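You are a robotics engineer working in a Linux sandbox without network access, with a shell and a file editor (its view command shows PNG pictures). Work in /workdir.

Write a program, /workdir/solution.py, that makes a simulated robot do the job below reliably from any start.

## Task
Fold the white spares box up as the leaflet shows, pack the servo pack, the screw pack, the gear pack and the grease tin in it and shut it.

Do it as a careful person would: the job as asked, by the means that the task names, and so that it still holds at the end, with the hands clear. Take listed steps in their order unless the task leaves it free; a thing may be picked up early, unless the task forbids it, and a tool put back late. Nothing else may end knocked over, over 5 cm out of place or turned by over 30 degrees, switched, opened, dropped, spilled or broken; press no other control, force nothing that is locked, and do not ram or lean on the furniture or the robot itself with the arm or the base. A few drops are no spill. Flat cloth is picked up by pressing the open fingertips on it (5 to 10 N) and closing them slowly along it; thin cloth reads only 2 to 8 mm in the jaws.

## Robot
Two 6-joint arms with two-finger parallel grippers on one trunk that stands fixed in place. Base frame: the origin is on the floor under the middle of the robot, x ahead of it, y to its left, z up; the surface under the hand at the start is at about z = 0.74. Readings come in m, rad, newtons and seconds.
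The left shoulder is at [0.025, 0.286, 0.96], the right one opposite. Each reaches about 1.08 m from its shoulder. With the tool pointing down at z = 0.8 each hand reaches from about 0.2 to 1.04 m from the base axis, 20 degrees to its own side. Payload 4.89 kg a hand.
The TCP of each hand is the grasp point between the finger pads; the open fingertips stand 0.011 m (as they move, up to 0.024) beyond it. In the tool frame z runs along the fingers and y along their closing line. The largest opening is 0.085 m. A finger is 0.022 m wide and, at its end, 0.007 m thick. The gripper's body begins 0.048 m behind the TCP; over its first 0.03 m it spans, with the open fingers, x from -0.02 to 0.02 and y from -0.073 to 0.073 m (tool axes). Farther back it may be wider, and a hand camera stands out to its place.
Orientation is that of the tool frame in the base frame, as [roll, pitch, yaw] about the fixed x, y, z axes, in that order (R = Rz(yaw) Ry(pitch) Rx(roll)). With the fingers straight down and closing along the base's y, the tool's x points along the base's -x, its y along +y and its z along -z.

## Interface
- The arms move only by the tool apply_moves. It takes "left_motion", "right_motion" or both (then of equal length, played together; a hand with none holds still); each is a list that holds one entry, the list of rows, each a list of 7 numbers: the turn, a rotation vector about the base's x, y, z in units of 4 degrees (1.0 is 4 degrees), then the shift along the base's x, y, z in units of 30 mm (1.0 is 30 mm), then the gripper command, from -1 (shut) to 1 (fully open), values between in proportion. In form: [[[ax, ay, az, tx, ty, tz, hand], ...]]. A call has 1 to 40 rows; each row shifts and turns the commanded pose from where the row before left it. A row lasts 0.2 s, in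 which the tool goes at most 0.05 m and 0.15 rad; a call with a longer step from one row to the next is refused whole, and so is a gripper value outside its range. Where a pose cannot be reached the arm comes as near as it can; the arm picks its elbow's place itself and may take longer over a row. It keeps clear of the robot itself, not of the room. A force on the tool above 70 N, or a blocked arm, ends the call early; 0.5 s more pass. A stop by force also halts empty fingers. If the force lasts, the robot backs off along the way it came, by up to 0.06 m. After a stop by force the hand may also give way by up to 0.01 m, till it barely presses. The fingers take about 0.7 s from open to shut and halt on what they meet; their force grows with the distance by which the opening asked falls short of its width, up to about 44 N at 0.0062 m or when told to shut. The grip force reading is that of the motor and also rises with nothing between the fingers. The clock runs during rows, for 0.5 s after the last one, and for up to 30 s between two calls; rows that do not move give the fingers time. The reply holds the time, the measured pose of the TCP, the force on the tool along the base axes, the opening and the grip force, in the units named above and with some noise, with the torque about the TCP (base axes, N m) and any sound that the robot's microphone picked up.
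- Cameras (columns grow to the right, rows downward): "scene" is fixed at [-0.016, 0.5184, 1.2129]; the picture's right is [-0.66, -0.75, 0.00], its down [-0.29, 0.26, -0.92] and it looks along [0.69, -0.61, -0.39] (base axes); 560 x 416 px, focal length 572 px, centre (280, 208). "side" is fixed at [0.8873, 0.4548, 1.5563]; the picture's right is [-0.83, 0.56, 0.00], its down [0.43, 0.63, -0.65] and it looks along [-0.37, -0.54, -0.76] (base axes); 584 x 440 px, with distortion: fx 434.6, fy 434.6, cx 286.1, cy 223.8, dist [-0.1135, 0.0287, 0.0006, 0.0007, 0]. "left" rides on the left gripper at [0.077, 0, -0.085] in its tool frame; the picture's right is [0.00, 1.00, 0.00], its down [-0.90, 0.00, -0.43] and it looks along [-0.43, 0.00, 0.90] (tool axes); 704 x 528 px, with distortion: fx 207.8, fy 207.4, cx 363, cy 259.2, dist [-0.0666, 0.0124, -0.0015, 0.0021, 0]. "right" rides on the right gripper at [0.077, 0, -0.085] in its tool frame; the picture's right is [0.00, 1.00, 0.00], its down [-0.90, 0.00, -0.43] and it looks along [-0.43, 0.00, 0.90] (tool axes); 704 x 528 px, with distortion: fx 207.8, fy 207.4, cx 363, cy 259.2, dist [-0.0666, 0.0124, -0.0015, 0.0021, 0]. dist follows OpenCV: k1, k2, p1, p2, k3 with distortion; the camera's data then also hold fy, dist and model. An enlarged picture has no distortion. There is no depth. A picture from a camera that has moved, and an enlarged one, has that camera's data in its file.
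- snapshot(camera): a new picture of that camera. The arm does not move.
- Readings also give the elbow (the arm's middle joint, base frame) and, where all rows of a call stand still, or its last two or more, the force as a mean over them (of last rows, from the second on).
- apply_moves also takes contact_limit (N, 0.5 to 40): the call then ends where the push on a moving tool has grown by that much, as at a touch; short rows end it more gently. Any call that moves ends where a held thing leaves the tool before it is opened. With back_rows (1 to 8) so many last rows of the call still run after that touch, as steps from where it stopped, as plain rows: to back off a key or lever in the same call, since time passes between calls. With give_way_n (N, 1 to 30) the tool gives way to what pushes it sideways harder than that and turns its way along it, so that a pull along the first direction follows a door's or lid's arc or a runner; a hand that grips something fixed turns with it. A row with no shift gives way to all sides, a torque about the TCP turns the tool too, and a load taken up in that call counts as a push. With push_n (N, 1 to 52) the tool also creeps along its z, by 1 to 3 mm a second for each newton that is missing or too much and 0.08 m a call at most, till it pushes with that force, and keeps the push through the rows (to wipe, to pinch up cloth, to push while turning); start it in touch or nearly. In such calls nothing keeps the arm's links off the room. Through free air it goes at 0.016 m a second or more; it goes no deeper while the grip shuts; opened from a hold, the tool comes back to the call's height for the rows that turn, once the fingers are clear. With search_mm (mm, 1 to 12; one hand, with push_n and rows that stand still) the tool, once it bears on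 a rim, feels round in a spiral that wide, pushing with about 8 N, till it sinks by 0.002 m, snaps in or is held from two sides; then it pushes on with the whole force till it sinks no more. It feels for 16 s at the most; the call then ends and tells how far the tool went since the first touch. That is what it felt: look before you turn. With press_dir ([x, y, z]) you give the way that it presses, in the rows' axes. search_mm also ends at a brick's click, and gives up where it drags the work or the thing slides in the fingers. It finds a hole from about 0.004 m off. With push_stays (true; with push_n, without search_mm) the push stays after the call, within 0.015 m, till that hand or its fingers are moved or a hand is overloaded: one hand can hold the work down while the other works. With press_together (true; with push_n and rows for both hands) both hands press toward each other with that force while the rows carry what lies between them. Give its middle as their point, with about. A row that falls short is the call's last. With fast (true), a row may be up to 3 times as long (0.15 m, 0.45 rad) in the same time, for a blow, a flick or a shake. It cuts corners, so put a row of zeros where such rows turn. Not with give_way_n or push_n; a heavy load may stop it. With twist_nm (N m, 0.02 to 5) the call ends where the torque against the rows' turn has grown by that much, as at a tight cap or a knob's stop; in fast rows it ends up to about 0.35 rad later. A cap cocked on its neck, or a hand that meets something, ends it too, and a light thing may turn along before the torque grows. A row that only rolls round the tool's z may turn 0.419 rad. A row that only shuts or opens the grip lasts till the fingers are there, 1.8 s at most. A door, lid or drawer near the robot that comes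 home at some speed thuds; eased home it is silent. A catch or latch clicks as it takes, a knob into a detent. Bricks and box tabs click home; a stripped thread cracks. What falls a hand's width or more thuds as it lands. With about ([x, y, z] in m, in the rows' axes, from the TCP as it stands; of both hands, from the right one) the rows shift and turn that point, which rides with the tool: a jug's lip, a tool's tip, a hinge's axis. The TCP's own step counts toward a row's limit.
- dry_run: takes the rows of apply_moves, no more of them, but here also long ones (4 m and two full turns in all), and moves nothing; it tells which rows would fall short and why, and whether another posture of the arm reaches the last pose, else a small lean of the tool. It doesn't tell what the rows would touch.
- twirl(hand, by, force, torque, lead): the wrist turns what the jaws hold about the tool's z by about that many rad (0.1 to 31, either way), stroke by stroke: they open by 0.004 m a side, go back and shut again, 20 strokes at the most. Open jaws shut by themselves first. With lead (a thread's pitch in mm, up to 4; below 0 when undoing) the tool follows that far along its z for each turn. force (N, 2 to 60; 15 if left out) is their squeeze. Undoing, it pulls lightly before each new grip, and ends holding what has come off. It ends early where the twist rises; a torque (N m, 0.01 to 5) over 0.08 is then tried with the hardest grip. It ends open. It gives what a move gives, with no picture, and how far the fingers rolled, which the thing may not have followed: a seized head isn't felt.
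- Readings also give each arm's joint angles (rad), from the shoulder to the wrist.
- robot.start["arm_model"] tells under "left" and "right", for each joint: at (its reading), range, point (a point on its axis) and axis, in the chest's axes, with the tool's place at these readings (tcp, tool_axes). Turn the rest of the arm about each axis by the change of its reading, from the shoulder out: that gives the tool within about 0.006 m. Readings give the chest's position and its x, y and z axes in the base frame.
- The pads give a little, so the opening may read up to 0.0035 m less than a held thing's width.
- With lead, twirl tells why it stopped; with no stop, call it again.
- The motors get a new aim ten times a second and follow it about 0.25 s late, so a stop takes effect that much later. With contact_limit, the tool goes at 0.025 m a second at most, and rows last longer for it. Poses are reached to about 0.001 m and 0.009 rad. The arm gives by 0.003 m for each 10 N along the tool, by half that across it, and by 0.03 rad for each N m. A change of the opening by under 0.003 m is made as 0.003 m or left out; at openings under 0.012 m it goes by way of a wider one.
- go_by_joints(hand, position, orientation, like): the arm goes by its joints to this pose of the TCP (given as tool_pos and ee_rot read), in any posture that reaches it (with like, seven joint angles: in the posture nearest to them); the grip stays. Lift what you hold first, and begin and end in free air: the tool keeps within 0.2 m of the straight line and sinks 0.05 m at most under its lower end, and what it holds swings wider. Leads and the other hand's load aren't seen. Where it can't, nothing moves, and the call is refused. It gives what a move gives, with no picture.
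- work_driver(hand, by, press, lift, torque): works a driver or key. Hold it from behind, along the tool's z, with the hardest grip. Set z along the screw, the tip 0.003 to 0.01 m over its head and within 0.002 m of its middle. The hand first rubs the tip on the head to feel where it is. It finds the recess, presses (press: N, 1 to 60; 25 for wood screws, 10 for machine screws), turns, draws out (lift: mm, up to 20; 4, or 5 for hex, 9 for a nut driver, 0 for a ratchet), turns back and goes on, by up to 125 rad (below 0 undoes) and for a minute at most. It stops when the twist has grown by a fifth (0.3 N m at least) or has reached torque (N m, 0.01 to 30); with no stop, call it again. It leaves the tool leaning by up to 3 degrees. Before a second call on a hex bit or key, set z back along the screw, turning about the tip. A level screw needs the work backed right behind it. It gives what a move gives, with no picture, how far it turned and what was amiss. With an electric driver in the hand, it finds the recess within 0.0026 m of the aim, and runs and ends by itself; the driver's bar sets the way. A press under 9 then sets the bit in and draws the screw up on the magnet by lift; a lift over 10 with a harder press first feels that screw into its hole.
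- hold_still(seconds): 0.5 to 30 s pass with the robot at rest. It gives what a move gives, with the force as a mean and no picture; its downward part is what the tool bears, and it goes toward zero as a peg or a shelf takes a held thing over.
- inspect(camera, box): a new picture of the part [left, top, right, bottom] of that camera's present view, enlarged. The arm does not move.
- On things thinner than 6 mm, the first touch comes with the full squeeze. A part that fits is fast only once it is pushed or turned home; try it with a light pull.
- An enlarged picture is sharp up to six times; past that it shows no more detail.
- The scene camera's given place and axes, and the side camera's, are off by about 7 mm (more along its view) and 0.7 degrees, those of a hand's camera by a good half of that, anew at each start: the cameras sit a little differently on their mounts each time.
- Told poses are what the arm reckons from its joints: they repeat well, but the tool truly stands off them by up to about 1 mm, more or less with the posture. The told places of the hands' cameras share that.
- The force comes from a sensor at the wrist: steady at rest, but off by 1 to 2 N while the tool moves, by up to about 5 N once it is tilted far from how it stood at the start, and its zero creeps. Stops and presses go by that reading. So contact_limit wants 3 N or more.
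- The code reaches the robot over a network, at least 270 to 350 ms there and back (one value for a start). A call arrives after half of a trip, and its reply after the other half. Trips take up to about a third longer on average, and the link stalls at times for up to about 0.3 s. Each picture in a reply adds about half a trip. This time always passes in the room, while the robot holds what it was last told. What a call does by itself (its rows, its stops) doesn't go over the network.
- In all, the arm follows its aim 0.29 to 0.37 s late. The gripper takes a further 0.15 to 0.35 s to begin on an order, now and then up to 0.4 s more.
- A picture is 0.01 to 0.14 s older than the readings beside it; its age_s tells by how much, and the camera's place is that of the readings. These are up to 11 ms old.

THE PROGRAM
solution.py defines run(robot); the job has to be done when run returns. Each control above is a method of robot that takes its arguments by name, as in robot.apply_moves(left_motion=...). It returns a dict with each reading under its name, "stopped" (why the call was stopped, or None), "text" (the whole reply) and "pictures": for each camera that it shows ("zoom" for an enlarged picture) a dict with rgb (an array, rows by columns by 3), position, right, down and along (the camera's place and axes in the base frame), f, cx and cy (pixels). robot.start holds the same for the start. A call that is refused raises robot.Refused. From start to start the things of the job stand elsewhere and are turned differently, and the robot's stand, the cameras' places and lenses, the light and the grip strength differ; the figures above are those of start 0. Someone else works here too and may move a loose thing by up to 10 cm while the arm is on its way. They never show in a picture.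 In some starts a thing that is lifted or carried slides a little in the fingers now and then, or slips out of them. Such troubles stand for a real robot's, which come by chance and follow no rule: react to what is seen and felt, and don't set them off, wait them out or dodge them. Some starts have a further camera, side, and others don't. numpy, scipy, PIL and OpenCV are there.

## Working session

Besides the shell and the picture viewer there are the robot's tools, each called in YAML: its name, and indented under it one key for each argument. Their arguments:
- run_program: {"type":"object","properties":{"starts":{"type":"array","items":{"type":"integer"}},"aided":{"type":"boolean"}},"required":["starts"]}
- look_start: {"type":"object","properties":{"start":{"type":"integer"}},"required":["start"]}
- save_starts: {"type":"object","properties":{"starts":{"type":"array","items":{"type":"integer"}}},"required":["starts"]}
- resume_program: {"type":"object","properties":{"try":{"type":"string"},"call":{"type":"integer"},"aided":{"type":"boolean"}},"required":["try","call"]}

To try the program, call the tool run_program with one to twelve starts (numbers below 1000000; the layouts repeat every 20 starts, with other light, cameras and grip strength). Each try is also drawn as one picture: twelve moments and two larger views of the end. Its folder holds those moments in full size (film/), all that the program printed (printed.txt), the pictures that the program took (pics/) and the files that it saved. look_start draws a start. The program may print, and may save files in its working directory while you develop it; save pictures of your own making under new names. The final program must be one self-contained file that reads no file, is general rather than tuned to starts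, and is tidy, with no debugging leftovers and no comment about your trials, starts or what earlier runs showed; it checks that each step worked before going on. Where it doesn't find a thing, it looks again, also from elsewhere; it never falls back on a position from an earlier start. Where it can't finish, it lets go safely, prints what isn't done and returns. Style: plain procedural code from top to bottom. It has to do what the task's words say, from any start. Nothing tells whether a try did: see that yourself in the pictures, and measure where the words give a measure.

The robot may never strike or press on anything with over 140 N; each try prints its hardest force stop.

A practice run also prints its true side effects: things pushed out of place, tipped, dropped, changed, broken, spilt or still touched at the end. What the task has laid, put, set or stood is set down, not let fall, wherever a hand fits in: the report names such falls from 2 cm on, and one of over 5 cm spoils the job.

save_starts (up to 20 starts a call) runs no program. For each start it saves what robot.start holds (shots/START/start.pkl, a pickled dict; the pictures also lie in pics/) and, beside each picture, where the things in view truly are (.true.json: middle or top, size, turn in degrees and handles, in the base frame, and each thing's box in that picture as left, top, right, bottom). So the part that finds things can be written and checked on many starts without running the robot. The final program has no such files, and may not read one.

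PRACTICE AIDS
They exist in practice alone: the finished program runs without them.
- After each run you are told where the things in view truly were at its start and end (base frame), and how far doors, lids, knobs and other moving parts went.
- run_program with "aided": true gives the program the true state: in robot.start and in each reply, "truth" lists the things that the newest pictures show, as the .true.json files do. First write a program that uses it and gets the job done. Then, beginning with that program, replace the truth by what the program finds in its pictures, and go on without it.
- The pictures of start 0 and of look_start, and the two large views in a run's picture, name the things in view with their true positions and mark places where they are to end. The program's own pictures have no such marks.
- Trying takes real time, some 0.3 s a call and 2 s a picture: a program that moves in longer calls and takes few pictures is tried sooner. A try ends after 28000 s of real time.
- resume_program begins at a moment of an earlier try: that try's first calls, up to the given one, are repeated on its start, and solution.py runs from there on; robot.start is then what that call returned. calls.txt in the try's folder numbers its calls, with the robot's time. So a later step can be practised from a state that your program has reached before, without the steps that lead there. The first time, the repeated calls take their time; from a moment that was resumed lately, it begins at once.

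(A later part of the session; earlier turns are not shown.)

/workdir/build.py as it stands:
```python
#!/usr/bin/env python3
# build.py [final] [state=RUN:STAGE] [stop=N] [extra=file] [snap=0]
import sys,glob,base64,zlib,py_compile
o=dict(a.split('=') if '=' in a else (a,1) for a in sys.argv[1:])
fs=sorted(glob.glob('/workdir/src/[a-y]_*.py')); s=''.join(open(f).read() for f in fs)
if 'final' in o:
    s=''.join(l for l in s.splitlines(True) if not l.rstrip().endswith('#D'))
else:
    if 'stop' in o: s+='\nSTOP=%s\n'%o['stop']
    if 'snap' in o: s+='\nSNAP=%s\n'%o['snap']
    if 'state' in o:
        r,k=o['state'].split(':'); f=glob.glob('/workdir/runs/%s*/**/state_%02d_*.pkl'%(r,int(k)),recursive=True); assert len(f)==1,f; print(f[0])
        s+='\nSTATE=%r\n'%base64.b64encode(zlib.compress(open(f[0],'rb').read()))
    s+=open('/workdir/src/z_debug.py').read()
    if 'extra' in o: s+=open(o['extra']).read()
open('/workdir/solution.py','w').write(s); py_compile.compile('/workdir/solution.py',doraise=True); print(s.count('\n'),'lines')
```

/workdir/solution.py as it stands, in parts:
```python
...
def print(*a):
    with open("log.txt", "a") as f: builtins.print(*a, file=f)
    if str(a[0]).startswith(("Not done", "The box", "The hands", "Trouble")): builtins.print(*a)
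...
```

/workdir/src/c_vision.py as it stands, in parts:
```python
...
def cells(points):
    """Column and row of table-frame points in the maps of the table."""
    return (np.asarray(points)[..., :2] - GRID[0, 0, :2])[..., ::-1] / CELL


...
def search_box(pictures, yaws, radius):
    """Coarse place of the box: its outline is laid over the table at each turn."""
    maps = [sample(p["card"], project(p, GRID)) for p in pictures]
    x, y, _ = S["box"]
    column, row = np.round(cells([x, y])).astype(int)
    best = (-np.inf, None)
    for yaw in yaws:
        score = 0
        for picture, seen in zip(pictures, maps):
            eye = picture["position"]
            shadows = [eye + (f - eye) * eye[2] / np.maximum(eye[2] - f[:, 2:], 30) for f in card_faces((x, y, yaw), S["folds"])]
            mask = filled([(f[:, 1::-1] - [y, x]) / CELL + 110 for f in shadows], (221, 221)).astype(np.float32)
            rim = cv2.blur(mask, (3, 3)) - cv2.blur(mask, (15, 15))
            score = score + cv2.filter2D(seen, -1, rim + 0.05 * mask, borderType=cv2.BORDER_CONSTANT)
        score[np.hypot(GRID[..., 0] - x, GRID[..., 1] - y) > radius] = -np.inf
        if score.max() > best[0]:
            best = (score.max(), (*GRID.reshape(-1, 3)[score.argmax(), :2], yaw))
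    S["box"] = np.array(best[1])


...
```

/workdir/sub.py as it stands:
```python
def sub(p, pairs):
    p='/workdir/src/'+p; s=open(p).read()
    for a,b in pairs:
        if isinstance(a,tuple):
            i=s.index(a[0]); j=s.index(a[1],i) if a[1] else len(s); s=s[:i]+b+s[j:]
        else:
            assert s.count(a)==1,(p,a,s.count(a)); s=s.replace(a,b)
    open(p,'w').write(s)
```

```bash
cd /workdir && cat src/e_things.py src/g_shut.py src/h_run.py
```

```text
# ---------------------------------------------------------------- moving the things

def block(x0, x1, y0, y1, frame):
    return to_table([(x0, y0, 0), (x1, y0, 0), (x1, y1, 0), (x0, y1, 0)], frame)


def hull(polygons):
    return cv2.convexHull(np.concatenate(polygons)[:, :2].astype(np.float32))[:, 0].astype(float)


def apart(a, others):
    """The gap between a convex polygon and the nearest of some others; below 0 they overlap."""
    gaps = [np.inf]
    for b in others:
        sides = np.concatenate([p[:, :2] - np.roll(p[:, :2], 1, axis=0) for p in (a, b)])
        normals = sides[:, ::-1] * [1, -1] / np.linalg.norm(sides, axis=1, keepdims=True)
        p, q = a[:, :2] @ normals.T, b[:, :2] @ normals.T
        gaps.append(max((p.min(0) - q.max(0)).max(), (q.min(0) - p.max(0)).max()))
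    return min(gaps)


def other_things(name):
    return [thing_outline(other, place) for other, place in S["things"].items() if other != name]


def walls():
    """The standing walls as seen from above, widened by the room that a finger's joint takes."""
    if S["folds"]["front wall"] < 45:
        return [block(66 * s, 125 * s, -118, 118, S["box"]) for s in (-1, 1) if S["folds"]["side", s] > 20]
    return [block(*limits, S["box"]) for limits in ((-97, -68, -70, 230), (68, 97, -70, 230), (-85, 85, -72, -48), (-85, 85, 50, 230))]


def raised_lid():
    """What stands higher than the walls, as seen from above."""
    points = np.concatenate(card_faces(S["box"], S["folds"]))
    high = points[points[:, 2] > 62]
    return [hull([high])] if len(high) else []


# A grasp is the hand, the azimuth of its camera in the thing's own frame, and its lean.

def span(name, grasp):
    return THINGS[name][0 if grasp[1] % 180 else 1]


def grasp_pose(name, grasp, place, height, spare):
    """The pose with the fingertips at that height and the jaws that much wider than the thing."""
    return tip((0, 0, height + 0.2 * grasp[2]), tool(grasp[1], grasp[2]), span(name, grasp) + max(0, spare),
               ask=span(name, grasp) + spare, frame=place)


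def hand_outline(grasp, place):
    """The gripper's body and its camera as seen from above."""
    return block(-25, 105, -76, 76, (place[0], place[1], place[2] + grasp[1]))


def grasp_fits(name, grasp, place, spare):
    """Whether the arm reaches the thing there, with room for the jaws, the hand and its camera."""
    half = (span(name, grasp) + spare) / 2 + 9
    jaws = block(-12, 12, -half, half, (place[0], place[1], place[2] + grasp[1]))
    return (apart(jaws, other_things(name)) > 3 and apart(jaws, walls()) > 0 and apart(hand_outline(grasp, place), raised_lid()) > 0
            and far_room(to_table(100 * level(grasp[1]), place)) > -10
            and ease(grasp[0], [grasp_pose(name, grasp, place, z, spare) for z in (7, 100)]) > 0)


def choose_grasp(name, lengthwise):
    """The easiest grasp for a thing where it lies, and how much wider than it the jaws may open."""
    length, width = THINGS[name][:2]
    place = S["things"][name]
    hands = sorted(HANDS, key=lambda hand: SIDE[hand] * (place[1] - S["work"][1]))
    for lean in (0,) if lengthwise else (0, 20, 35):
        for spare in (22, 10):
            for hand in hands:
                if length == width:
                    options = [((place[0], place[1], 90 + t), 90) for t in (0, 30, -30, 60, -60, 90, -90)]
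                else:
                    options = [(place, camera) for camera in ((90, -90) if lengthwise else (90, -90, 0, 180))]
                    options.sort(key=lambda option: abs(wrap(place[2] + option[1] - 180)))
                for frame, camera in options:
                    if grasp_fits(name, (hand, camera, lean), frame, spare):
                        S["things"][name] = np.array(frame)
                        return (hand, camera, lean), spare
    return None, None


def pick(name, lengthwise):
    """Look at the thing from just above and take it. Returns the grasp, or None if there is none."""
    just_found = False
    for _ in range(7):
        grasp, spare = choose_grasp(name, lengthwise)
        if grasp is None:
            return None
        hand, planned = grasp[0], S["things"][name]
        floor = floor_under(planned)
        make_way(OTHER[hand], planned)
        travel({hand: grasp_pose(name, grasp, planned, 100, spare)})
        place = find_thing(name, take(hand), planned, 120, floor)
        dbg_thing(name, place, grasp, spare)  #D
        just_found = place is None and not just_found
        if just_found:
            find_things([name], overview())
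            continue
        place = planned if place is None else place
        twist = (place[2] - planned[2] + 90) % 180 - 90 if THINGS[name][0] > THINGS[name][1] else 0
        S["things"][name] = place = np.array([place[0], place[1], planned[2] + twist])
        if np.hypot(*(place - planned)[:2]) > 12 or abs(twist) > 20 or not grasp_fits(name, grasp, place, spare - 4):
            continue
        move({hand: grasp_pose(name, grasp, place, floor + (60 if floor else 35), spare)})
        if move({hand: grasp_pose(name, grasp, place, floor + 7, spare)}, step=5, contact_limit=10):
            move({hand: [grasp_pose(name, grasp, place, floor + 7, -9)] * 4})
            dbg("  gripped", opening(hand))  #D
            if abs(opening(hand) - span(name, grasp)) < 4.5:
                return grasp
            move({hand: [grasp_pose(name, grasp, place, floor + 7, spare)] * 3})
    raise Failed("the %s could not be picked up" % name)


def route(name, grasp, start, goal):
    """The poses that carry a thing low over the table, round the raised lid and over the walls."""
    ways = [[place[:2]] for place in (start, goal)]
    if apart(hull([block(-110, 110, -110, 110, (*place[:2], 0)) for place in (start, goal)]), raised_lid()) < 0:
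        for way in ways:
            x, y, _ = to_box([*way[0], 0])
            lane = max(abs(x), 200) * (np.sign(x) if abs(x) > 100 else SIDE[grasp[0]])
            if y > 55:
                way += [to_table((lane, y, 0))[:2], to_table((lane, 0, 0))[:2]]
    corners = np.array(ways[0] + ways[1][::-1])
    along = np.r_[0, np.cumsum(np.linalg.norm(np.diff(corners, axis=0), axis=1) + 1)]
    spin = spin_between(grasp[0], *(grasp_pose(name, grasp, place, 36, -9) for place in (start, goal)))
    poses = []
    for k in np.linspace(0, 1, 3 + int(along[-1] / 22)):
        place = (*(np.interp(k * along[-1], along, c) for c in corners.T), start[2] + k * spin)
        height = np.interp(min(apart(thing_outline(name, place), walls()), 99), [35, 70], [73, 36])
        poses.append(grasp_pose(name, grasp, place, height, -9))
    return poses


def carry(name, grasp, place):
    """Carry the held thing to a place and set it down, or else back. Tells whether it lies there now."""
    hand, origin = grasp[0], S["things"][name]
    S["carrying"] = hand
    make_way(OTHER[hand], origin, place)
    for start, goal in ((origin, place), (place, origin)):
        held = move({hand: route(name, grasp, start, goal)}, step=25, carrying=True) and opening(hand) > span(name, grasp) - 5
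        if not held:
            break
        settle(hand)
        down = grasp_pose(name, grasp, goal, floor_under(goal) + 7, -9)
        move({hand: down}, step=5, carrying=True, contact_limit=8)
        held = opening(hand) > span(name, grasp) - 5
        if not held or S["aim"][hand][0][2] - down[0][2] < 13:
            break
    S["carrying"] = None
    dbg("  carried", name, goal, held, opening(hand))  #D
    parted = asking(S["aim"][hand], span(name, grasp) + 7)
    move({hand: [parted] * 3 + [raised(parted, 115 - parted[0][2])]})
    found = find_thing(name, take(hand), goal, 24, floor_under(goal)) if held else None
    dbg_thing(name, found)  #D
    if found is None:
        find_things([name], overview())
    else:
        S["things"][name] = found
    return held and goal is place and np.hypot(*(S["things"][name] - place)[:2]) < 25


def make_way(hand, *places):
    """Keep a hand high on its own side while the other one works at the box or at these places."""
    s = -SIDE[hand]
    goal = viewing(420, s * (360 + max(s * place[1] for place in (S["work"], *places))), 340)
    if np.linalg.norm(goal[0] - S["aim"][hand][0]) > 40:
        unbear(hand)
        travel({hand: goal})


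def set_aside(name, zones):
    """Put a thing down at the nearest free spot outside the zones."""
    for _ in range(3):
        grasp = pick(name, lengthwise=False)
        if grasp is None:
            raise Failed("the %s cannot be reached" % name)
        here = S["things"][name]
        spots = [np.array([x, y, 180.0 - grasp[1]]) for x in range(280, 900, 10) for y in range(-450, 500, 10)]
        spots.sort(key=lambda spot: np.hypot(*(spot - here)[:2]))
        for spot in spots:
            shape = thing_outline(name, spot)
            if (room(shape).min() > 20 and far_room(spot) > 60 and apart(shape, zones) > 18 and apart(shape, other_things(name)) > 28
                    and grasp_fits(name, grasp, spot, 10) and any(grasp_fits(name, (grasp[0], c, 0), spot, 26) for c in (90, -90))):
                break
        else:
            raise Failed("there is no free spot for the " + name)
        if carry(name, grasp, spot):
            return
    raise Failed("the %s could not be set aside" % name)


def clear_zones(zones, margin):
    """Set aside every thing that lies in the zones or within a margin of them."""
    for done in range(8):
        names = [name for name, place in S["things"].items() if apart(thing_outline(name, place), zones) < margin]
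        if not names:
            return look() if done else None
        names.sort(key=lambda name: choose_grasp(name, False)[0] is None)
        set_aside(names[0], zones)
    raise Failed("the things could not be cleared out of the way")


def work_zones(place):
    """What the blank, and the fingers at its edges, take up at a place."""
    return [hull(outline(place)), block(-174, 174, -16, 16, place), block(-162, 162, 167, 199, place),
            block(-135, 135, -135, 135, place), block(-90, 90, -205, 280, place), block(14, 46, 270, 310, place)]


def in_box(name):
    corners = to_box(thing_outline(name, S["things"][name]))
    return abs(corners[:, 0]).max() < 70 and -43 < corners[:, 1].min() and corners[:, 1].max() < 52


def place_in_box(name, grasp):
    """The thing's own place in the box, or the nearest one that is free."""
    _, width, _, _, own = THINGS[name]
    spots = [(own[0] + i, own[1] + k) for i in range(-80, 81, 2) for k in range(-60, 61, 2)]
    for x, y in sorted(spots, key=lambda spot: np.hypot(spot[0] - own[0], spot[1] - own[1])):
        place = np.array([*to_table((x, y, 0))[:2], S["box"][2] - 90 - grasp[1]])
        if (abs(x) < 50 and -41 < y - width / 2 and y + width / 2 < 47
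                and apart(thing_outline(name, place), other_things(name)) > 3 and grasp_fits(name, grasp, place, 4)):
            return place
    return None


def pack(name):
    """Set a thing down in the box, clear of where the lid's wings and flap come."""
    for _ in range(6):
        grasp = pick(name, lengthwise=True)
        if grasp is None and in_box(name):
            return
        if grasp is None:
            set_aside(name, work_zones(S["box"]))
            continue
        place = place_in_box(name, grasp)
        placed = carry(name, grasp, S["things"][name] if place is None else place)
        if place is None:
            raise Failed("there is no room in the box for the " + name)
        lies = S["things"][name]
        look()
        S["things"][name] = lies
        if placed and in_box(name):
            return
    raise Failed("the %s is not in the box" % name)


# ---------------------------------------------------------------- shutting

def rising(angle):
    """The direction in the box's middle plane that rises at an angle from its Y."""
    return np.array([0, *cs(angle)])


def on_cover(wall, lid, distance, flap=0.0, down_flap=0.0):
    """A point of the lid's outer face, or of its flap's, and the outward normal there."""
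    normal = rising(wall + lid + flap - 90)
    point = [0, 61.5, 1.5] + 51.5 * rising(wall) + distance * rising(wall + lid) + down_flap * rising(wall + lid + flap)
    return point + 1.5 * normal, normal


def behind(y, z, lean, toward=90):
    """The right fingertips' front edge at a point of the box's middle plane, the wrist leaning back."""
    return tip((0, y, z), tool(0, lean, toward), edge=(0, 7))


def before(y, z, lean):
    """The left fingertips' far edge at a point of the box's middle plane, the wrist leaning forward."""
    return tip((0, y, z), tool(-90, lean), edge=(-11, 0))


def at_corner(wall, off=0.0):
    """The right fingers against the corner between lid and flap."""
    (_, y, z), _ = on_cover(wall, 0, 114)
    lap, lean = np.interp(wall, [38, 76], [22, 12]), np.interp(wall, [38, 76], [15, 29])
    return behind(y - lap * cs(lean)[1] + off, z - lap * cs(lean)[0], lean)


def at_lid(wall, lid, distance, lean, off):
    point, normal = on_cover(wall, lid, distance)
    return behind(*(point + off * normal)[1:], lean)


def at_flap(lid, flap, off=0.0):
    point, normal = on_cover(90, lid, 113, flap, 27)
    lean = np.interp(90 + lid + flap, [190, 265], [2, 8])
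    return tip(point + off * normal, tool_along([-0.1, -np.tan(np.radians(lean)), 1], -90), edge=(-11, 0))


def swing_lid_over():
    """The right hand brings back wall and lid up and over, the left keeps the box from sliding."""
    wall, lid = int(S["folds"]["back wall"]) - 2, int(S["folds"]["lid"])
    (_, y, z), _ = on_cover(wall, lid, 114)
    if lid < 15:
        start, path = at_corner(wall, 22), [at_corner(angle) for angle in range(wall, 77, 4)]
        path += [at_lid(76, 0, distance, np.interp(distance, [45, 100], [38, 31]), -1) for distance in range(100, 44, -11)]
        wall, lid = 76, 0
    else:
        # A lid that has sprung open again stands high enough to be pushed on its face.
        start, path = at_lid(wall, lid, 45, 38, 15), []
    travel({"left": before(-85, 115, 35), "right": behind(y + 32, z + 65, 0)}, z + 65)
    S["clear"] = 215.0
    confirm_box("right")
    move({"left": before(-75, 49, 35), "right": start})
    settle(*HANDS)
    move({"left": before(-62.5, 46, 36)}, step=5)
    path += [at_lid(angle, lid, 45, 38, -2) for angle in range(wall, 91, 2)]
    move({"right": path + [at_lid(90, angle, 45, np.interp(angle, [0, 60], [38, 25]), -2.5) for angle in range(min(lid, 57), 58, 3)]})
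    dbg_state("57")  #D


def lid_seen_at(angle):
    """Whether the left hand's camera sees the lid near that angle, the back wall being upright."""
    box, folds = S["box"], S["folds"]
    S["folds"] = {**folds, "back wall": 88, "lid": angle}
    pictures = take("left")
    search_fold(pictures, "lid", 0, 90)
    seen, lid = fit_box(pictures, ["lid", "flap"]), S["folds"]["lid"]
    dbg("  cover %.2f" % seen, S["box"] - box, lid)  #D
    S["box"], S["folds"] = box, folds
    return seen > 0.25 and abs(lid - angle) < 14


def tuck_flap():
    """The left hand bends the flap in and leads it down behind the front wall."""
    move({"left": [before(-75, 46, 36), before(-130, 60, 30), before(-130, 150, 10), at_flap(55, 48, 30)]})
    settle("left")
    if not lid_seen_at(59):
        raise Upset("the lid has not come over")
    move({"left": [at_flap(55, 48, 10), at_flap(56, 50), at_flap(58, 56), at_flap(60, 62), at_flap(62, 70)]}, step=5)
    move({"right": [at_lid(90, 57, 45, 25, 12), behind(75, 75, 30), behind(72, 46, 30), behind(61, 46, 30)]}, step=10)
    dbg_state("behind")  #D
    move({"left": [at_flap(62 + (flap - 70) / 17, flap, -2 * (flap - 70) / 33) for flap in range(70, 104, 3)]})
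    dbg_state("flap")  #D
    move({"left": [at_flap(lid, 103 - (lid - 64) / 3, -2) for lid in range(64, 77)]})
    move({"left": raised(S["aim"]["left"], -4)}, step=2)
    dbg("  in", force("left")); dbg_state("in")  #D


def take_over_lid():
    """The right hand holds the lid down from above while the left comes away."""
    move({"right": [behind(70, 46, 30), behind(70, 80, 30), behind(8, 90, 28, 70)]}, step=10)
    move({"right": behind(8, 72, 28, 70)}, step=3)
    dbg_state("held")  #D
    away = turn(UP, S["box"][2])
    move({"left": [shifted(S["aim"]["left"], away @ [0, y, z]) for y, z in ((0, 5), (-4, 8), (-20, 12), (-30, 50))]}, step=3)
    move({"right": behind(8, 61, 28, 70)}, step=2)
    dbg("  58", force("right")); dbg_state("58")  #D
    move({"right": behind(30, 130, 28, 70)}, step=10)


def press_lid(height):
    """Press the lid's front edge down, flush with the walls."""
    make_way("right")
    travel({"left": before(-44, 100, 0)}, 100)
    move({"left": before(-44, height, 0)}, step=3)
    dbg("  flush", force("left")); dbg_state("flush")  #D


def is_shut():
    """Whether the outline of the shut box is seen, and no card stands out beyond it."""
    box, folds = S["box"], S["folds"]
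    S["folds"] = {**dict.fromkeys(PANELS, 90.0), "back wall": 88, "lid": 92}
    rest(*HANDS)
    pictures = take(*HANDS)
    seen, beyond = fit_box(pictures), []
    for picture in pictures:
        covered = filled(project_all(picture, card_faces(S["box"], S["folds"])), picture["card"].shape)
        away = cv2.distanceTransform(1 - covered, cv2.DIST_L2, 5)
        beyond.append(np.mean(picture["card"][(away > 6) & (away < 16) & over_table(picture)] > 0.4))
    dbg_look(seen, False); dbg("  beyond", 100 * np.array(beyond))  #D
    S["box"], S["folds"] = box, folds
    return seen > 0.28 and max(beyond) < 0.05


def shut_lid():
    for height in (54, 53, 52):
        if S["folds"]["lid"] < 70:
            swing_lid_over()
            tuck_flap()
            take_over_lid()
        press_lid(height)
        if is_shut():
            return
        look_again()
    raise Failed("the lid does not stay shut")


# ---------------------------------------------------------------- the job

def let_go():
    """Set down what is carried, open the jaws a little and lift both hands clear."""
    settle(*HANDS)
    hand, S["carrying"], S["bearing"] = S["carrying"], None, {}
    if hand:
        move({hand: raised(S["aim"][hand], 25 - S["aim"][hand][0][2])}, step=5, contact_limit=8)
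    move({hand: [asking(S["aim"][hand], min(85, opening(hand) + 10))] * 3 for hand in HANDS})
    lifts = {hand: max(0.0, S["clear"] + 35 - S["aim"][hand][0][2]) for hand in HANDS}
    play(steps_through({hand: [raised(S["aim"][hand], lifts[hand])] for hand in HANDS}, 15))


def carefully(step, *arguments):
    """Do a step; if it is upset, lift the hands, look again and begin it anew."""
    if dbg_stage(step, *arguments): return  #D
    S["unmoved"] = False
    for _ in range(4):
        try:
            return step(*arguments)
        except Upset as trouble:
            print("Trouble: %s." % trouble)
            before = S["box"]
            let_go()
            look_again()
            S["unmoved"] = abs(S["box"] - before).max() < 3
    raise Failed("a step was upset again and again")


def run(robot):
    S.update(robot=robot, reading=robot.start, box=np.zeros(3), folds=dict.fromkeys(PANELS, 0.0), things={}, bearing={},
             mounts={camera: np.zeros(7) for camera in HANDS + ("scene",)}, clicks=0, carrying=None, clear=115.0)
    if "left_tool_pos" not in robot.start: S["reading"] = robot.hold_still(seconds=0.5)  #D
    S["aim"] = {hand: (*measured(hand), opening(hand)) for hand in HANDS}
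    to_do = ["fold the box", *("pack the " + name for name in THINGS), "shut the lid"]
    try:
        dbg_resume()  #D
        survey()
        carefully(raise_first_side)
        carefully(slide_blank)
        carefully(raise_second_side)
        carefully(set_sides)
        for s in (1, -1):
            carefully(fold_ears, s)
        carefully(square_sides)
        carefully(fold_front)
        carefully(secure_roll)
        for s in (1, -1):
            carefully(fold_wing, s)
        carefully(fold_flap)
        carefully(fold_back_wall)
        to_do.pop(0)
        for name in THINGS:
            carefully(pack, name)
            to_do.pop(0)
        carefully(shut_lid)
        dbg_state("end")  #D
        print("The box is folded, packed and shut.")
    except (Failed, robot.Refused) as trouble:
        print("Not done: %s (%s)." % (", ".join(to_do), trouble))
        dbg_state("failed")  #D
        try:
            let_go()
        except (Failed, robot.Refused) as trouble:
            print("The hands could not be lifted clear: %s." % trouble)
```

```bash
cd /workdir && cat src/f_fold.py
```

```text
# ---------------------------------------------------------------- folding

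def outward(s):
    return 90 - 90 * s


def press(hand, point, axes, edge=(11, 0), depth=11):
    """Hold the card down on the table with the shut fingertips."""
    height = 3 if edge[0] else 6
    travel({hand: tip((*point, 110), axes, edge=edge)})
    lower(hand, tip((*point, height + 4), axes, edge=edge))
    if bear(hand, tip((*point, height), axes, edge=edge), depth) < 10:
        raise Upset("the card is not felt under the hand")
    confirm_box(OTHER[hand])


def clear_around():
    clear_zones(work_zones(S["box"]), -4)


def at_edge(crease, out, distance, height, facing=1):
    """The upright fingers' flat side at a distance from a crease; facing -1 has the camera inward."""
    return tip(np.array([*crease, height]) + distance * level(out), tool(out if facing > 0 else out - 180), edge=(-11 * facing, 0))


def lift_edge(hand, crease, out, length, top, bite, facing=1, least_bite=None):
    """Raise a flat panel: the fingers push lightly on its cut edge and take it up by friction."""
    travel({hand: at_edge(crease, out, length + 7, 90, facing)})
    lower(hand, at_edge(crease, out, length + 7, 8, facing))
    settle(hand)
    free, way = force(hand), turn(UP, S["box"][2]) @ level(out)
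    overhangs = room(to_table(np.array([*crease, 0]) + length * level(out))).min() < 0
    for low in (-4.0 if overhangs else -1.5, 0.8):
        move({hand: [at_edge(crease, out, length + 6, low, facing)] + [at_edge(crease, out, length - 4, low, facing)] * 2}, step=3)
        short = (measured(hand)[0] - at_edge(crease, out, length, low, facing)[0]) @ way
        dbg("  edge off %.1f felt %.1f" % (short, (force(hand) - free) @ way))  #D
        if short < 1.5 or low > 0:
            break
        # The fingers have met the table's edge before the card's.
        move({hand: [at_edge(crease, out, length + 10, z, facing) for z in (low, 3)]}, step=3)
    if (force(hand) - free) @ way > 2.5:
        move({hand: [at_edge(crease, out, short + length * cs(a)[0] - np.interp(a, [4, 20], [bite, least_bite or bite]),
                             low + (length + 1) * cs(a)[1], facing) for a in range(0, top + 1, 4)]})
    dbg("  end %.1f" % ((force(hand) - free) @ way))  #D
    if (force(hand) - free) @ way > 2.5:
        return True
    move({hand: shifted(S["aim"][hand], 8 * way)}, step=4)
    return False


def against(crease, out, length, angle, reach, facing=1, lean=0.0):
    """The fingers pushing a raised panel to an angle: on its edge up to upright, then on its face."""
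    c, s = cs(angle)
    if angle <= 90:
        return at_edge(crease, out, length * c + 1.5 * s, min(reach - 3, max(3, length * s - 10)), facing)
    point = np.array([*crease, 1.5 + reach * s - 1.5 * c]) + (reach * c + 1.5 * s) * level(out)
    return tip(point, tool(out if facing > 0 else out - 180, lean), edge=(-11 * facing, 0))


def fold_panel(hand, name, crease, out, length, top, bite, facing=1):
    """Lift a panel, get behind it and push it over to an angle, so that its crease keeps some of it."""
    reach = 35 if length > 50 else 31
    if S["folds"][name] < 12:
        if not lift_edge(hand, crease, out, length, 52, bite, facing):
            return
    else:
        travel({hand: at_edge(crease, out, length + 17, 90, facing)})
    path = [at_edge(crease, out, length + 17, z, facing) for z in (40, 6)]
    angles = [*range(15, top, 6), *[top] * 6, *range(top, 80, -15)]
    path += [against(crease, out, length, a, reach, facing, np.clip(min((a - 110) / 2, 178 - a), 0, 10)) for a in angles]
    move({hand: path + [at_edge(crease, out, length, z, facing) for z in (55, 100)]})


def side_hands(sides):
    """The side to lift, the hand for it, and where and how the other hand holds the floor down."""
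    options = []
    for s in sides:
        for hand in HANDS:
            lifts = [at_edge((81.5 * s, 0), outward(s), d, z) for d, z in ((68, 0), (58, 90), (-12, 35))]
            for twist in (0, 30, -30, 60, -60, 90, -90):
                way = outward(-s) + twist
                point, axes = (-42 * s, 30 * cs(way)[1]), tool(way, 25)
                holds = [tip((*point, z), axes, edge=(11, 0)) for z in (0, 110)]
                uncrossed = SIDE[hand] * (holds[0][0] - 242 * holds[0][1][:, 2] - lifts[2][0])[1]
                options.append((min(ease(hand, lifts), ease(OTHER[hand], holds), uncrossed - 60, 40) - 0.1 * abs(twist), s, hand, point, axes))
    return max(options, key=lambda option: option[0])[1:]


def raise_side(sides):
    """Stand one of these sides up."""
    for bite in (4, 4.5, 5.5, 3.5):
        s = side_hands(sides)[0]
        clear_zones(slide_zones() + [block(130 * s, 178 * s, -20, 20, S["box"])], -4)
        s, hand, point, axes = side_hands([s])
        press(OTHER[hand], point, axes)
        fold_panel(hand, ("side", s), (81.5 * s, 0), outward(s), 51.3, 110, bite)
        look({("side", s): (60, 0, 90)})
        if S["folds"]["side", s] > 45:
            return
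        sides = [s]
    raise Failed("a side could not be raised")


def higher_side():
    return max(HAND, key=lambda s: S["folds"]["side", s])


def raise_first_side():
    look()
    clear_zones(slide_zones(), 8)
    raise_side(list(HAND))


def raise_second_side():
    calibrate(take(*HANDS))
    rest(*HANDS)
    raise_side([-higher_side()])


def slide_path(start, goal):
    """Places of the blank on its way: first its middle is brought over, then it is turned about that."""
    a, b = to_table((0, 49, 0), start), to_table((0, 49, 0), goal)
    spin = wrap(goal[2] - start[2])
    stations = [(a + (b - a) * k, start[2]) for k in np.linspace(0, 1, 2 + int(np.linalg.norm(b - a) / 12))]
    stations += [(b, start[2] + spin * k) for k in np.linspace(0, 1, 2 + int(abs(spin) / 4))]
    return [np.array([*(middle - 49 * level(yaw + 90))[:2], yaw]) for middle, yaw in stations]


def slide_zones():
    return [hull(outline(place)) for place in slide_path(S["box"], S["work"])] + work_zones(S["work"])


def off_place():
    return np.hypot(*(S["box"] - S["work"])[:2]) > 9 or abs(wrap(S["box"][2] - S["work"][2])) > 4


def slide_blank():
    """Take the blank by its raised side and slide it to the working place."""
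    s = higher_side()
    for _ in range(5):
        if not off_place():
            return
        clear_zones(slide_zones(), -4)
        c, sn = cs(S["folds"]["side", s])
        middle = s * (81.5 + (24.5 * c / sn + 51.3 * c) / 2)
        path = [place for place in slide_path(S["box"], S["work"]) if abs(place[2] - S["box"][2]) < 92]
        options = [(hand, camera) for hand in HANDS for camera in (90, -90)]
        margins = [ease(hand, [tip((middle, 0, z), tool(camera), frame=place) for place in path for z in (26, 110)])
                   for hand, camera in options]
        hand, camera = options[np.argmax(margins)]
        make_way(OTHER[hand])
        travel({hand: tip((middle, 0, 100), tool(camera), 50)})
        lower(hand, tip((middle, 0, 26), tool(camera), 50))
        move({hand: [tip((middle, 0, z), tool(camera), gap) for gap, z in ((35, 26), (20, 26), (0, 26), (0, 27), (0, 29), (0, 29))]})
        dbg("  pinched", opening(hand), force(hand))  #D
        move({hand: [tip((middle, 0, 29), tool(camera), frame=place) for place in path]}, carrying=True)
        position, axes, _ = S["aim"][hand]
        yaw = wrap(np.degrees(np.arctan2(axes[1, 0], axes[0, 0])) - camera)
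        S["box"] = np.array([*(position - middle * level(yaw))[:2], yaw])
        move({hand: [tip((middle, 0, z), tool(camera), gap) for gap, z in ((12, 28), (20, 27), (35, 27), (50, 27), (50, 27), (50, 100))]})
        look({("side", s): (60, 30, 90)})
    if off_place():
        raise Failed("the blank could not be slid to the working place")


def at_side(s, angle, lean, off=1.5):
    c, sn = cs(angle)
    return tip((s * (81.5 + 38 * c + off * sn), 0, 1.5 + 38 * sn - off * c), tool(outward(s), lean), edge=(-11, 0))


def push_sides(top, lean, wait=0):
    """Push both sides in together, each hand balancing the other."""
    first = min(S["folds"]["side", s] for s in HAND) - 8
    travel({hand: raised(at_side(s, first, lean, 12), 70) for s, hand in HAND.items()})
    angles = [*np.arange(first, top, 5), *[top] * 4]
    move({hand: [at_side(s, first, lean, 12)] + [at_side(s, a, lean) for a in angles] for s, hand in HAND.items()})
    if wait:
        S["reading"] = S["robot"].hold_still(seconds=wait)
    move({hand: [at_side(s, a, lean) for a in np.arange(top, 68, -8)] + [raised(at_side(s, 68, lean, 4), z) for z in (0, 70)]
          for s, hand in HAND.items()})


def set_sides():
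    """Crease both sides far past upright, so that they stay upright."""
    for top in (158, 163, 167):
        clear_around()
        push_sides(top, 20, 15)
        look({**{("side", s): (85, 50, 100) for s in HAND}, **{("ear", s, e): (-20, -35, 5) for s in HAND for e in (-1, 1)}})
        if min(S["folds"]["side", s] for s in HAND) > 81:
            return
    raise Failed("the sides do not stay up")


def square_sides():
    """Folding the ears draws the sides out a little; push them upright again."""
    for top in (93, 105, 120):
        push_sides(top, 10)
        look({("side", s): (90, 70, 100) for s in HAND})
        if min(S["folds"]["side", s] for s in HAND) > 87:
            return
    raise Failed("the sides do not stand upright")


def at_ear(s, e, angle, off=1.5):
    """The fingertips behind an ear that is folded to an angle, near its lower edge."""
    up = np.array([s * cs(88)[0], 0, cs(88)[1]])
    inward, along = np.array([-s * cs(88)[1], 0, cs(88)[0]]), np.array([0, e, 0.0])
    c, sn = cs(angle)
    normal = sn * along - c * inward
    point = [s * 81.5, e * 58.8, 1.5] + 12 * up + 40 * (c * along + sn * inward) + off * normal
    return touching(point, normal, tool_along(up * cs(16)[0] + normal * cs(16)[1], outward(s)))


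def fold_ears(s):
    """Fold in both ears of a side."""
    hand, ends = HAND[s], [1, -1]
    for top in (155, 160, 165):
        clear_around()
        press(OTHER[hand], (-40 * s, 0), tool(outward(-s), 25))
        for e in ends:
            travel({hand: raised(at_ear(s, e, -24, 14), 70)}, 85)
            angles = [*range(-20, top, 5), *[top] * 6, *range(top, 80, -15)]
            move({hand: [at_ear(s, e, -24, 12)] + [at_ear(s, e, a) for a in angles] + [raised(at_ear(s, e, 76, 6), z) for z in (0, 70)]})
        look({**{("ear", s, e): (84, -20, 100) for e in ends}, ("side", s): (87, 70, 100)})
        ends = [e for e in ends if S["folds"]["ear", s, e] < 65]
        if not ends:
            return
    raise Failed("an ear does not stay in")


def astride(outer, height, gap, x=0, s=1, ask=None):
    """The jaws across the front wall, the outer finger's pad at Y = outer."""
    return tip((x, outer + gap / 2, height), tool(outward(s)), gap, ask=ask)


def on_front_arc(angle):
    """The jaws holding the inner wall upright over the front wall at an angle."""
    (c, s), (ct, st) = cs(angle), cs(60 + angle / 3)
    return astride(-61.5 - 51.5 * c - 6 * ct, 27.8 + 51.5 * s + 6 * st - min(4, angle / 8), 0)


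def raise_front(bite):
    """Lift the inner wall, take it in the jaws and stand the front wall up by it."""
    lift_edge("right", (0, -116), -90, 51.7, 64, bite, least_bite=bite - 1.5)
    if S["aim"]["right"][0][2] > 50:
        move({"right": tip((0, -185, 55), tool(-90))})
    travel({"right": astride(-185, 75, 70)}, 75)
    move({"right": astride(-172, 8, 70)})
    move({"right": [astride(-160, 12, 70), astride(-145, 25, 70), astride(-130, 32, 60), astride(-117.5, 33, 40)]}, step=6)
    move({"right": [astride(-117.5, 33, gap) for gap in (32, 24, 16, 10, 4)] + [astride(-116, 33, 0)] * 3})
    dbg("  pinched", opening("right")); dbg_state("pinched")  #D
    held = opening("right") > 0.8
    if held:
        move({"right": [on_front_arc(a) for a in [*range(0, 91, 5), *[90] * 5, 70, 55]]})
    wide = asking(S["aim"]["right"], 42)
    move({"right": [wide, wide, raised(wide, 55)]}, step=10)
    return held


def over_top(angle):
    """The right fingertips on the inner wall, turned inward by an angle from upright."""
    c, s = cs(angle)
    normal = np.array([0, -c, s])
    return touching([48, -58.5 + 40 * s, 54 + 40 * c] + 1.5 * normal, normal, tool(0, 12))


def roll_inner_wall():
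    """Push the inner wall over the ears and down, and squeeze it against the front wall."""
    travel({"right": tip((48, -150, 120), tool(0, 12))}, 120)
    move({"right": tip((48, -150, 75), tool(0, 12))})
    move({"right": [tip((48, -90, 78), tool(0, 12))] + [over_top(a) for a in range(30, 141, 5)]}, step=6)
    dbg_state("over")  #D
    unbear("left")
    travel({"left": astride(-85, 110, 72, -35, -1)}, 110)
    move({"left": [astride(-85, 110, 72, -35, -1), astride(-85, 22, 72, -35, -1)]})
    move({"left": [astride(-63.5, 22, 54, -35, -1), astride(-63.5, 9, 54, -35, -1)]}, step=3)
    move({"left": [astride(-63.3, 9, gap, -35, -1) for gap in range(51, 26, -3) for _ in range(2)]})
    dbg_state("27")  #D


def on_roll(height, gap, lean=0.0):
    """The left jaws across the roll, the outer fingertip on the front wall; a lean lifts the inner one."""
    return tip((-10, -63.5, height), tool(180, lean, -90), gap, edge=(0, -gap / 2))


def roll_again():
    """For a roll that has sprung open: one finger pushes the front wall upright, the other draws the inner wall down."""
    press("right", (38, 15), tool(0, 25), depth=17)
    arc = [astride(-63.5 - 53 * cs(a)[0], 53 * cs(a)[1] - 11, min(85, 130 - 0.7 * a), -10, -1) for a in range(30, 91, 6)]
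    travel({"left": raised(arc[0], 70)})
    lower("left", arc[0])
    move({"left": arc})
    dbg_state("upright")  #D
    move({"left": [on_roll(42, gap, 16) for gap in (67, 67, 61, 55, 48, 48)]})
    dbg_state("48")  #D
    move({"left": [on_roll(*pose) for pose in ((42, 46, 8), (38, 42, 0), (29, 36, 0), (22, 30, 0), (9, 27, 0))]}, step=3)
    dbg_state("27")  #D
    unbear("right")


def press_roll(grip, x, lean, depth):
    """While the left jaws hold the roll shut, press on its top and ease them, so that the tabs drop in their slots."""
    move({"right": [tip((x, -58, 63), tool(0, lean))] * 2})
    settle("right")
    bear("right", tip((x, -58, 57), tool(0, lean)), depth)
    for gap in (0, 11):
        move({"left": [asking(grip, gap)] * 5})
    dbg("  clicks", S["clicks"]); dbg_state("click")  #D
    unbear("right")


def click_tabs(held_at, pressed_at, lean):
    """Squeeze the roll shut and press it until both tabs click."""
    grip = astride(-63, 10, 9, held_at, -1, ask=0)
    travel({"right": tip((pressed_at, -58, 100), tool(0, lean))}, 100)
    move({"left": [astride(-63.2, 9, gap, held_at, -1) for gap in (23, 19, 15)]})
    for shift, depth in ((0, 14), (-8, 17), (5, 17), (-4, 20), (0, 20)):
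        move({"left": [grip] * 4})
        dbg("  squeezed", opening("left")); dbg_state("squeezed")  #D
        if opening("left") > 25:
            break
        press_roll(grip, pressed_at + shift, lean, depth)
        if S["clicks"] >= 2:
            break
    move({"left": [asking(grip, 85)] * 5})


def secure_roll(expected=None):
    """See that the front roll holds by itself, and close it again if it does not."""
    S["folds"].update({"wall top": 83, "inner wall": 97, ("ear", -1, -1): 90, ("ear", 1, -1): 90})
    for tries_left in (3, 2, 1, 0):
        look({**(expected or {}), "front wall": (90, 40, 90)})
        if S["folds"]["front wall"] < 78:
            S["clicks"] = 0
        if S["clicks"] >= 2:
            return
        if tries_left:
            roll_again()
            click_tabs(-10, 58, 22)
    raise Failed("the tabs of the front wall do not hold")


def fold_front():
    """Front wall up, wall top over, inner wall down until its tabs click."""
    S["clicks"] = 0
    for bite in (3, 4, 5, 4, None):
        if bite is None:
            raise Failed("the front wall could not be raised")
        clear_around()
        press("left", (-20, -5), tool(180, 25, 90), edge=(0, 0), depth=16)
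        if raise_front(bite):
            break
        look()
    dbg_state("front up")  #D
    roll_inner_wall()
    click_tabs(-35, 45, 10)


def fold_wing(s):
    """Crease a wing of the lid so that it stands a little past upright."""
    for bite in (4, 4.5, 5.5, 3.5):
        clear_around()
        press(HAND[-s], (-20 * s, 180), tool(outward(-s), 25))
        fold_panel(HAND[s], ("wing", s), (76.6 * s, 183), outward(s), 43.7, 174, bite)
        look({("wing", s): (95, 0, 110)})
        if S["folds"]["wing", s] > 86:
            return
    raise Failed("a wing of the lid does not stay up")


def fold_flap():
    """Crease the flap of the lid."""
    for bite in (4, 4.5, 5.5, 3.5):
        clear_around()
        press("left", (-35, 170), tool(180, 25))
        fold_panel("right", "flap", (30, 226.3), 90, 42.3, 100, bite, facing=-1)
        look({"flap": (48, 0, 80)})
        if S["folds"]["flap"] > 38:
            return
    raise Failed("the flap of the lid could not be creased")


def rocked(pose, angle, draw):
    """A pose carried along as the box is tipped back about its rear crease and drawn forward."""
    swing, pivot = turn(level(S["box"][2]), -angle), to_table((0, 61.5, 1.5))
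    return pivot + swing @ (pose[0] - pivot) + turn(UP, S["box"][2]) @ [0, -draw, 0.5 * min(angle, 1)], swing @ pose[1], pose[2]


def fold_back_wall():
    """Crease the back wall by tipping the box onto it, the lid lying on the table."""
    for _ in range(3):
        clear_around()
        make_way("right")
        travel({"left": astride(-73.5, 100, 30, -10, -1)})
        lower("left", astride(-73.5, 12, 30, -10, -1))
        grip = astride(-63, 12, 9, -10, -1, ask=0)
        move({"left": [grip] * 4})
        if 6 < opening("left") < 13:
            # While the crease gives, the box is pushed back: the table's drag then helps the jaws.
            there = [rocked(grip, a, np.interp(a, [0, 16, 60, 88], [0, 115, 80, 120])) for a in [*range(0, 89, 4), *[88] * 8]]
            move({"left": there + [rocked(grip, a, 120 * a / 88) for a in range(84, -1, -4)]}, carrying=True)
            move({"left": grip}, step=10)
            travel({"right": tip((55, -58, 100), tool(0, 22))})
            press_roll(grip, 55, 22, 15)
        move({"left": [asking(S["aim"]["left"], 85)] * 5})
        S["clear"] = 165.0
        secure_roll({"back wall": (35, 0, 60), "lid": (3, 0, 5)})
        if S["folds"]["back wall"] > 30:
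            return
    raise Failed("the back wall could not be creased")
```

```bash
cd /workdir && ./build.py final && grep -n "dbg\|#D\|truth" solution.py; python3 -m pyflakes solution.py 2>&1 | head; python3 - <<'E'
import ast,re
s=open('/workdir/solution.py').read()
t=ast.parse(s)
for n in t.body:
    if isinstance(n,(ast.FunctionDef,ast.ClassDef)):
        c=len(re.findall(r'\b'+n.name+r'\b',s))
        if c<2: print('unused',n.name)
    if isinstance(n,ast.FunctionDef):
        st={x.id for x in ast.walk(n) if isinstance(x,ast.Name) and isinstance(x.ctx,ast.Store)}|{a.arg for a in n.args.args}
        ld={x.id for x in ast.walk(n) if isinstance(x,ast.Name) and isinstance(x.ctx,ast.Load)}
        u=st-ld-{'_'}
        if u: print(n.name,u)
print(max(len(l) for l in s.splitlines()))
E
```

```text
1560 lines
python3.13: No module named pyflakes
search_box {'row', 'column'}
unused run
143
```

```bash
cd /workdir && python3 - <<'E'
from sub import sub
sub('c_vision.py',[("    column, row = np.round(cells([x, y])).astype(int)\n","")])
E
./build.py final && cp solution.py final_v1.py
```

```text
1559 lines
```

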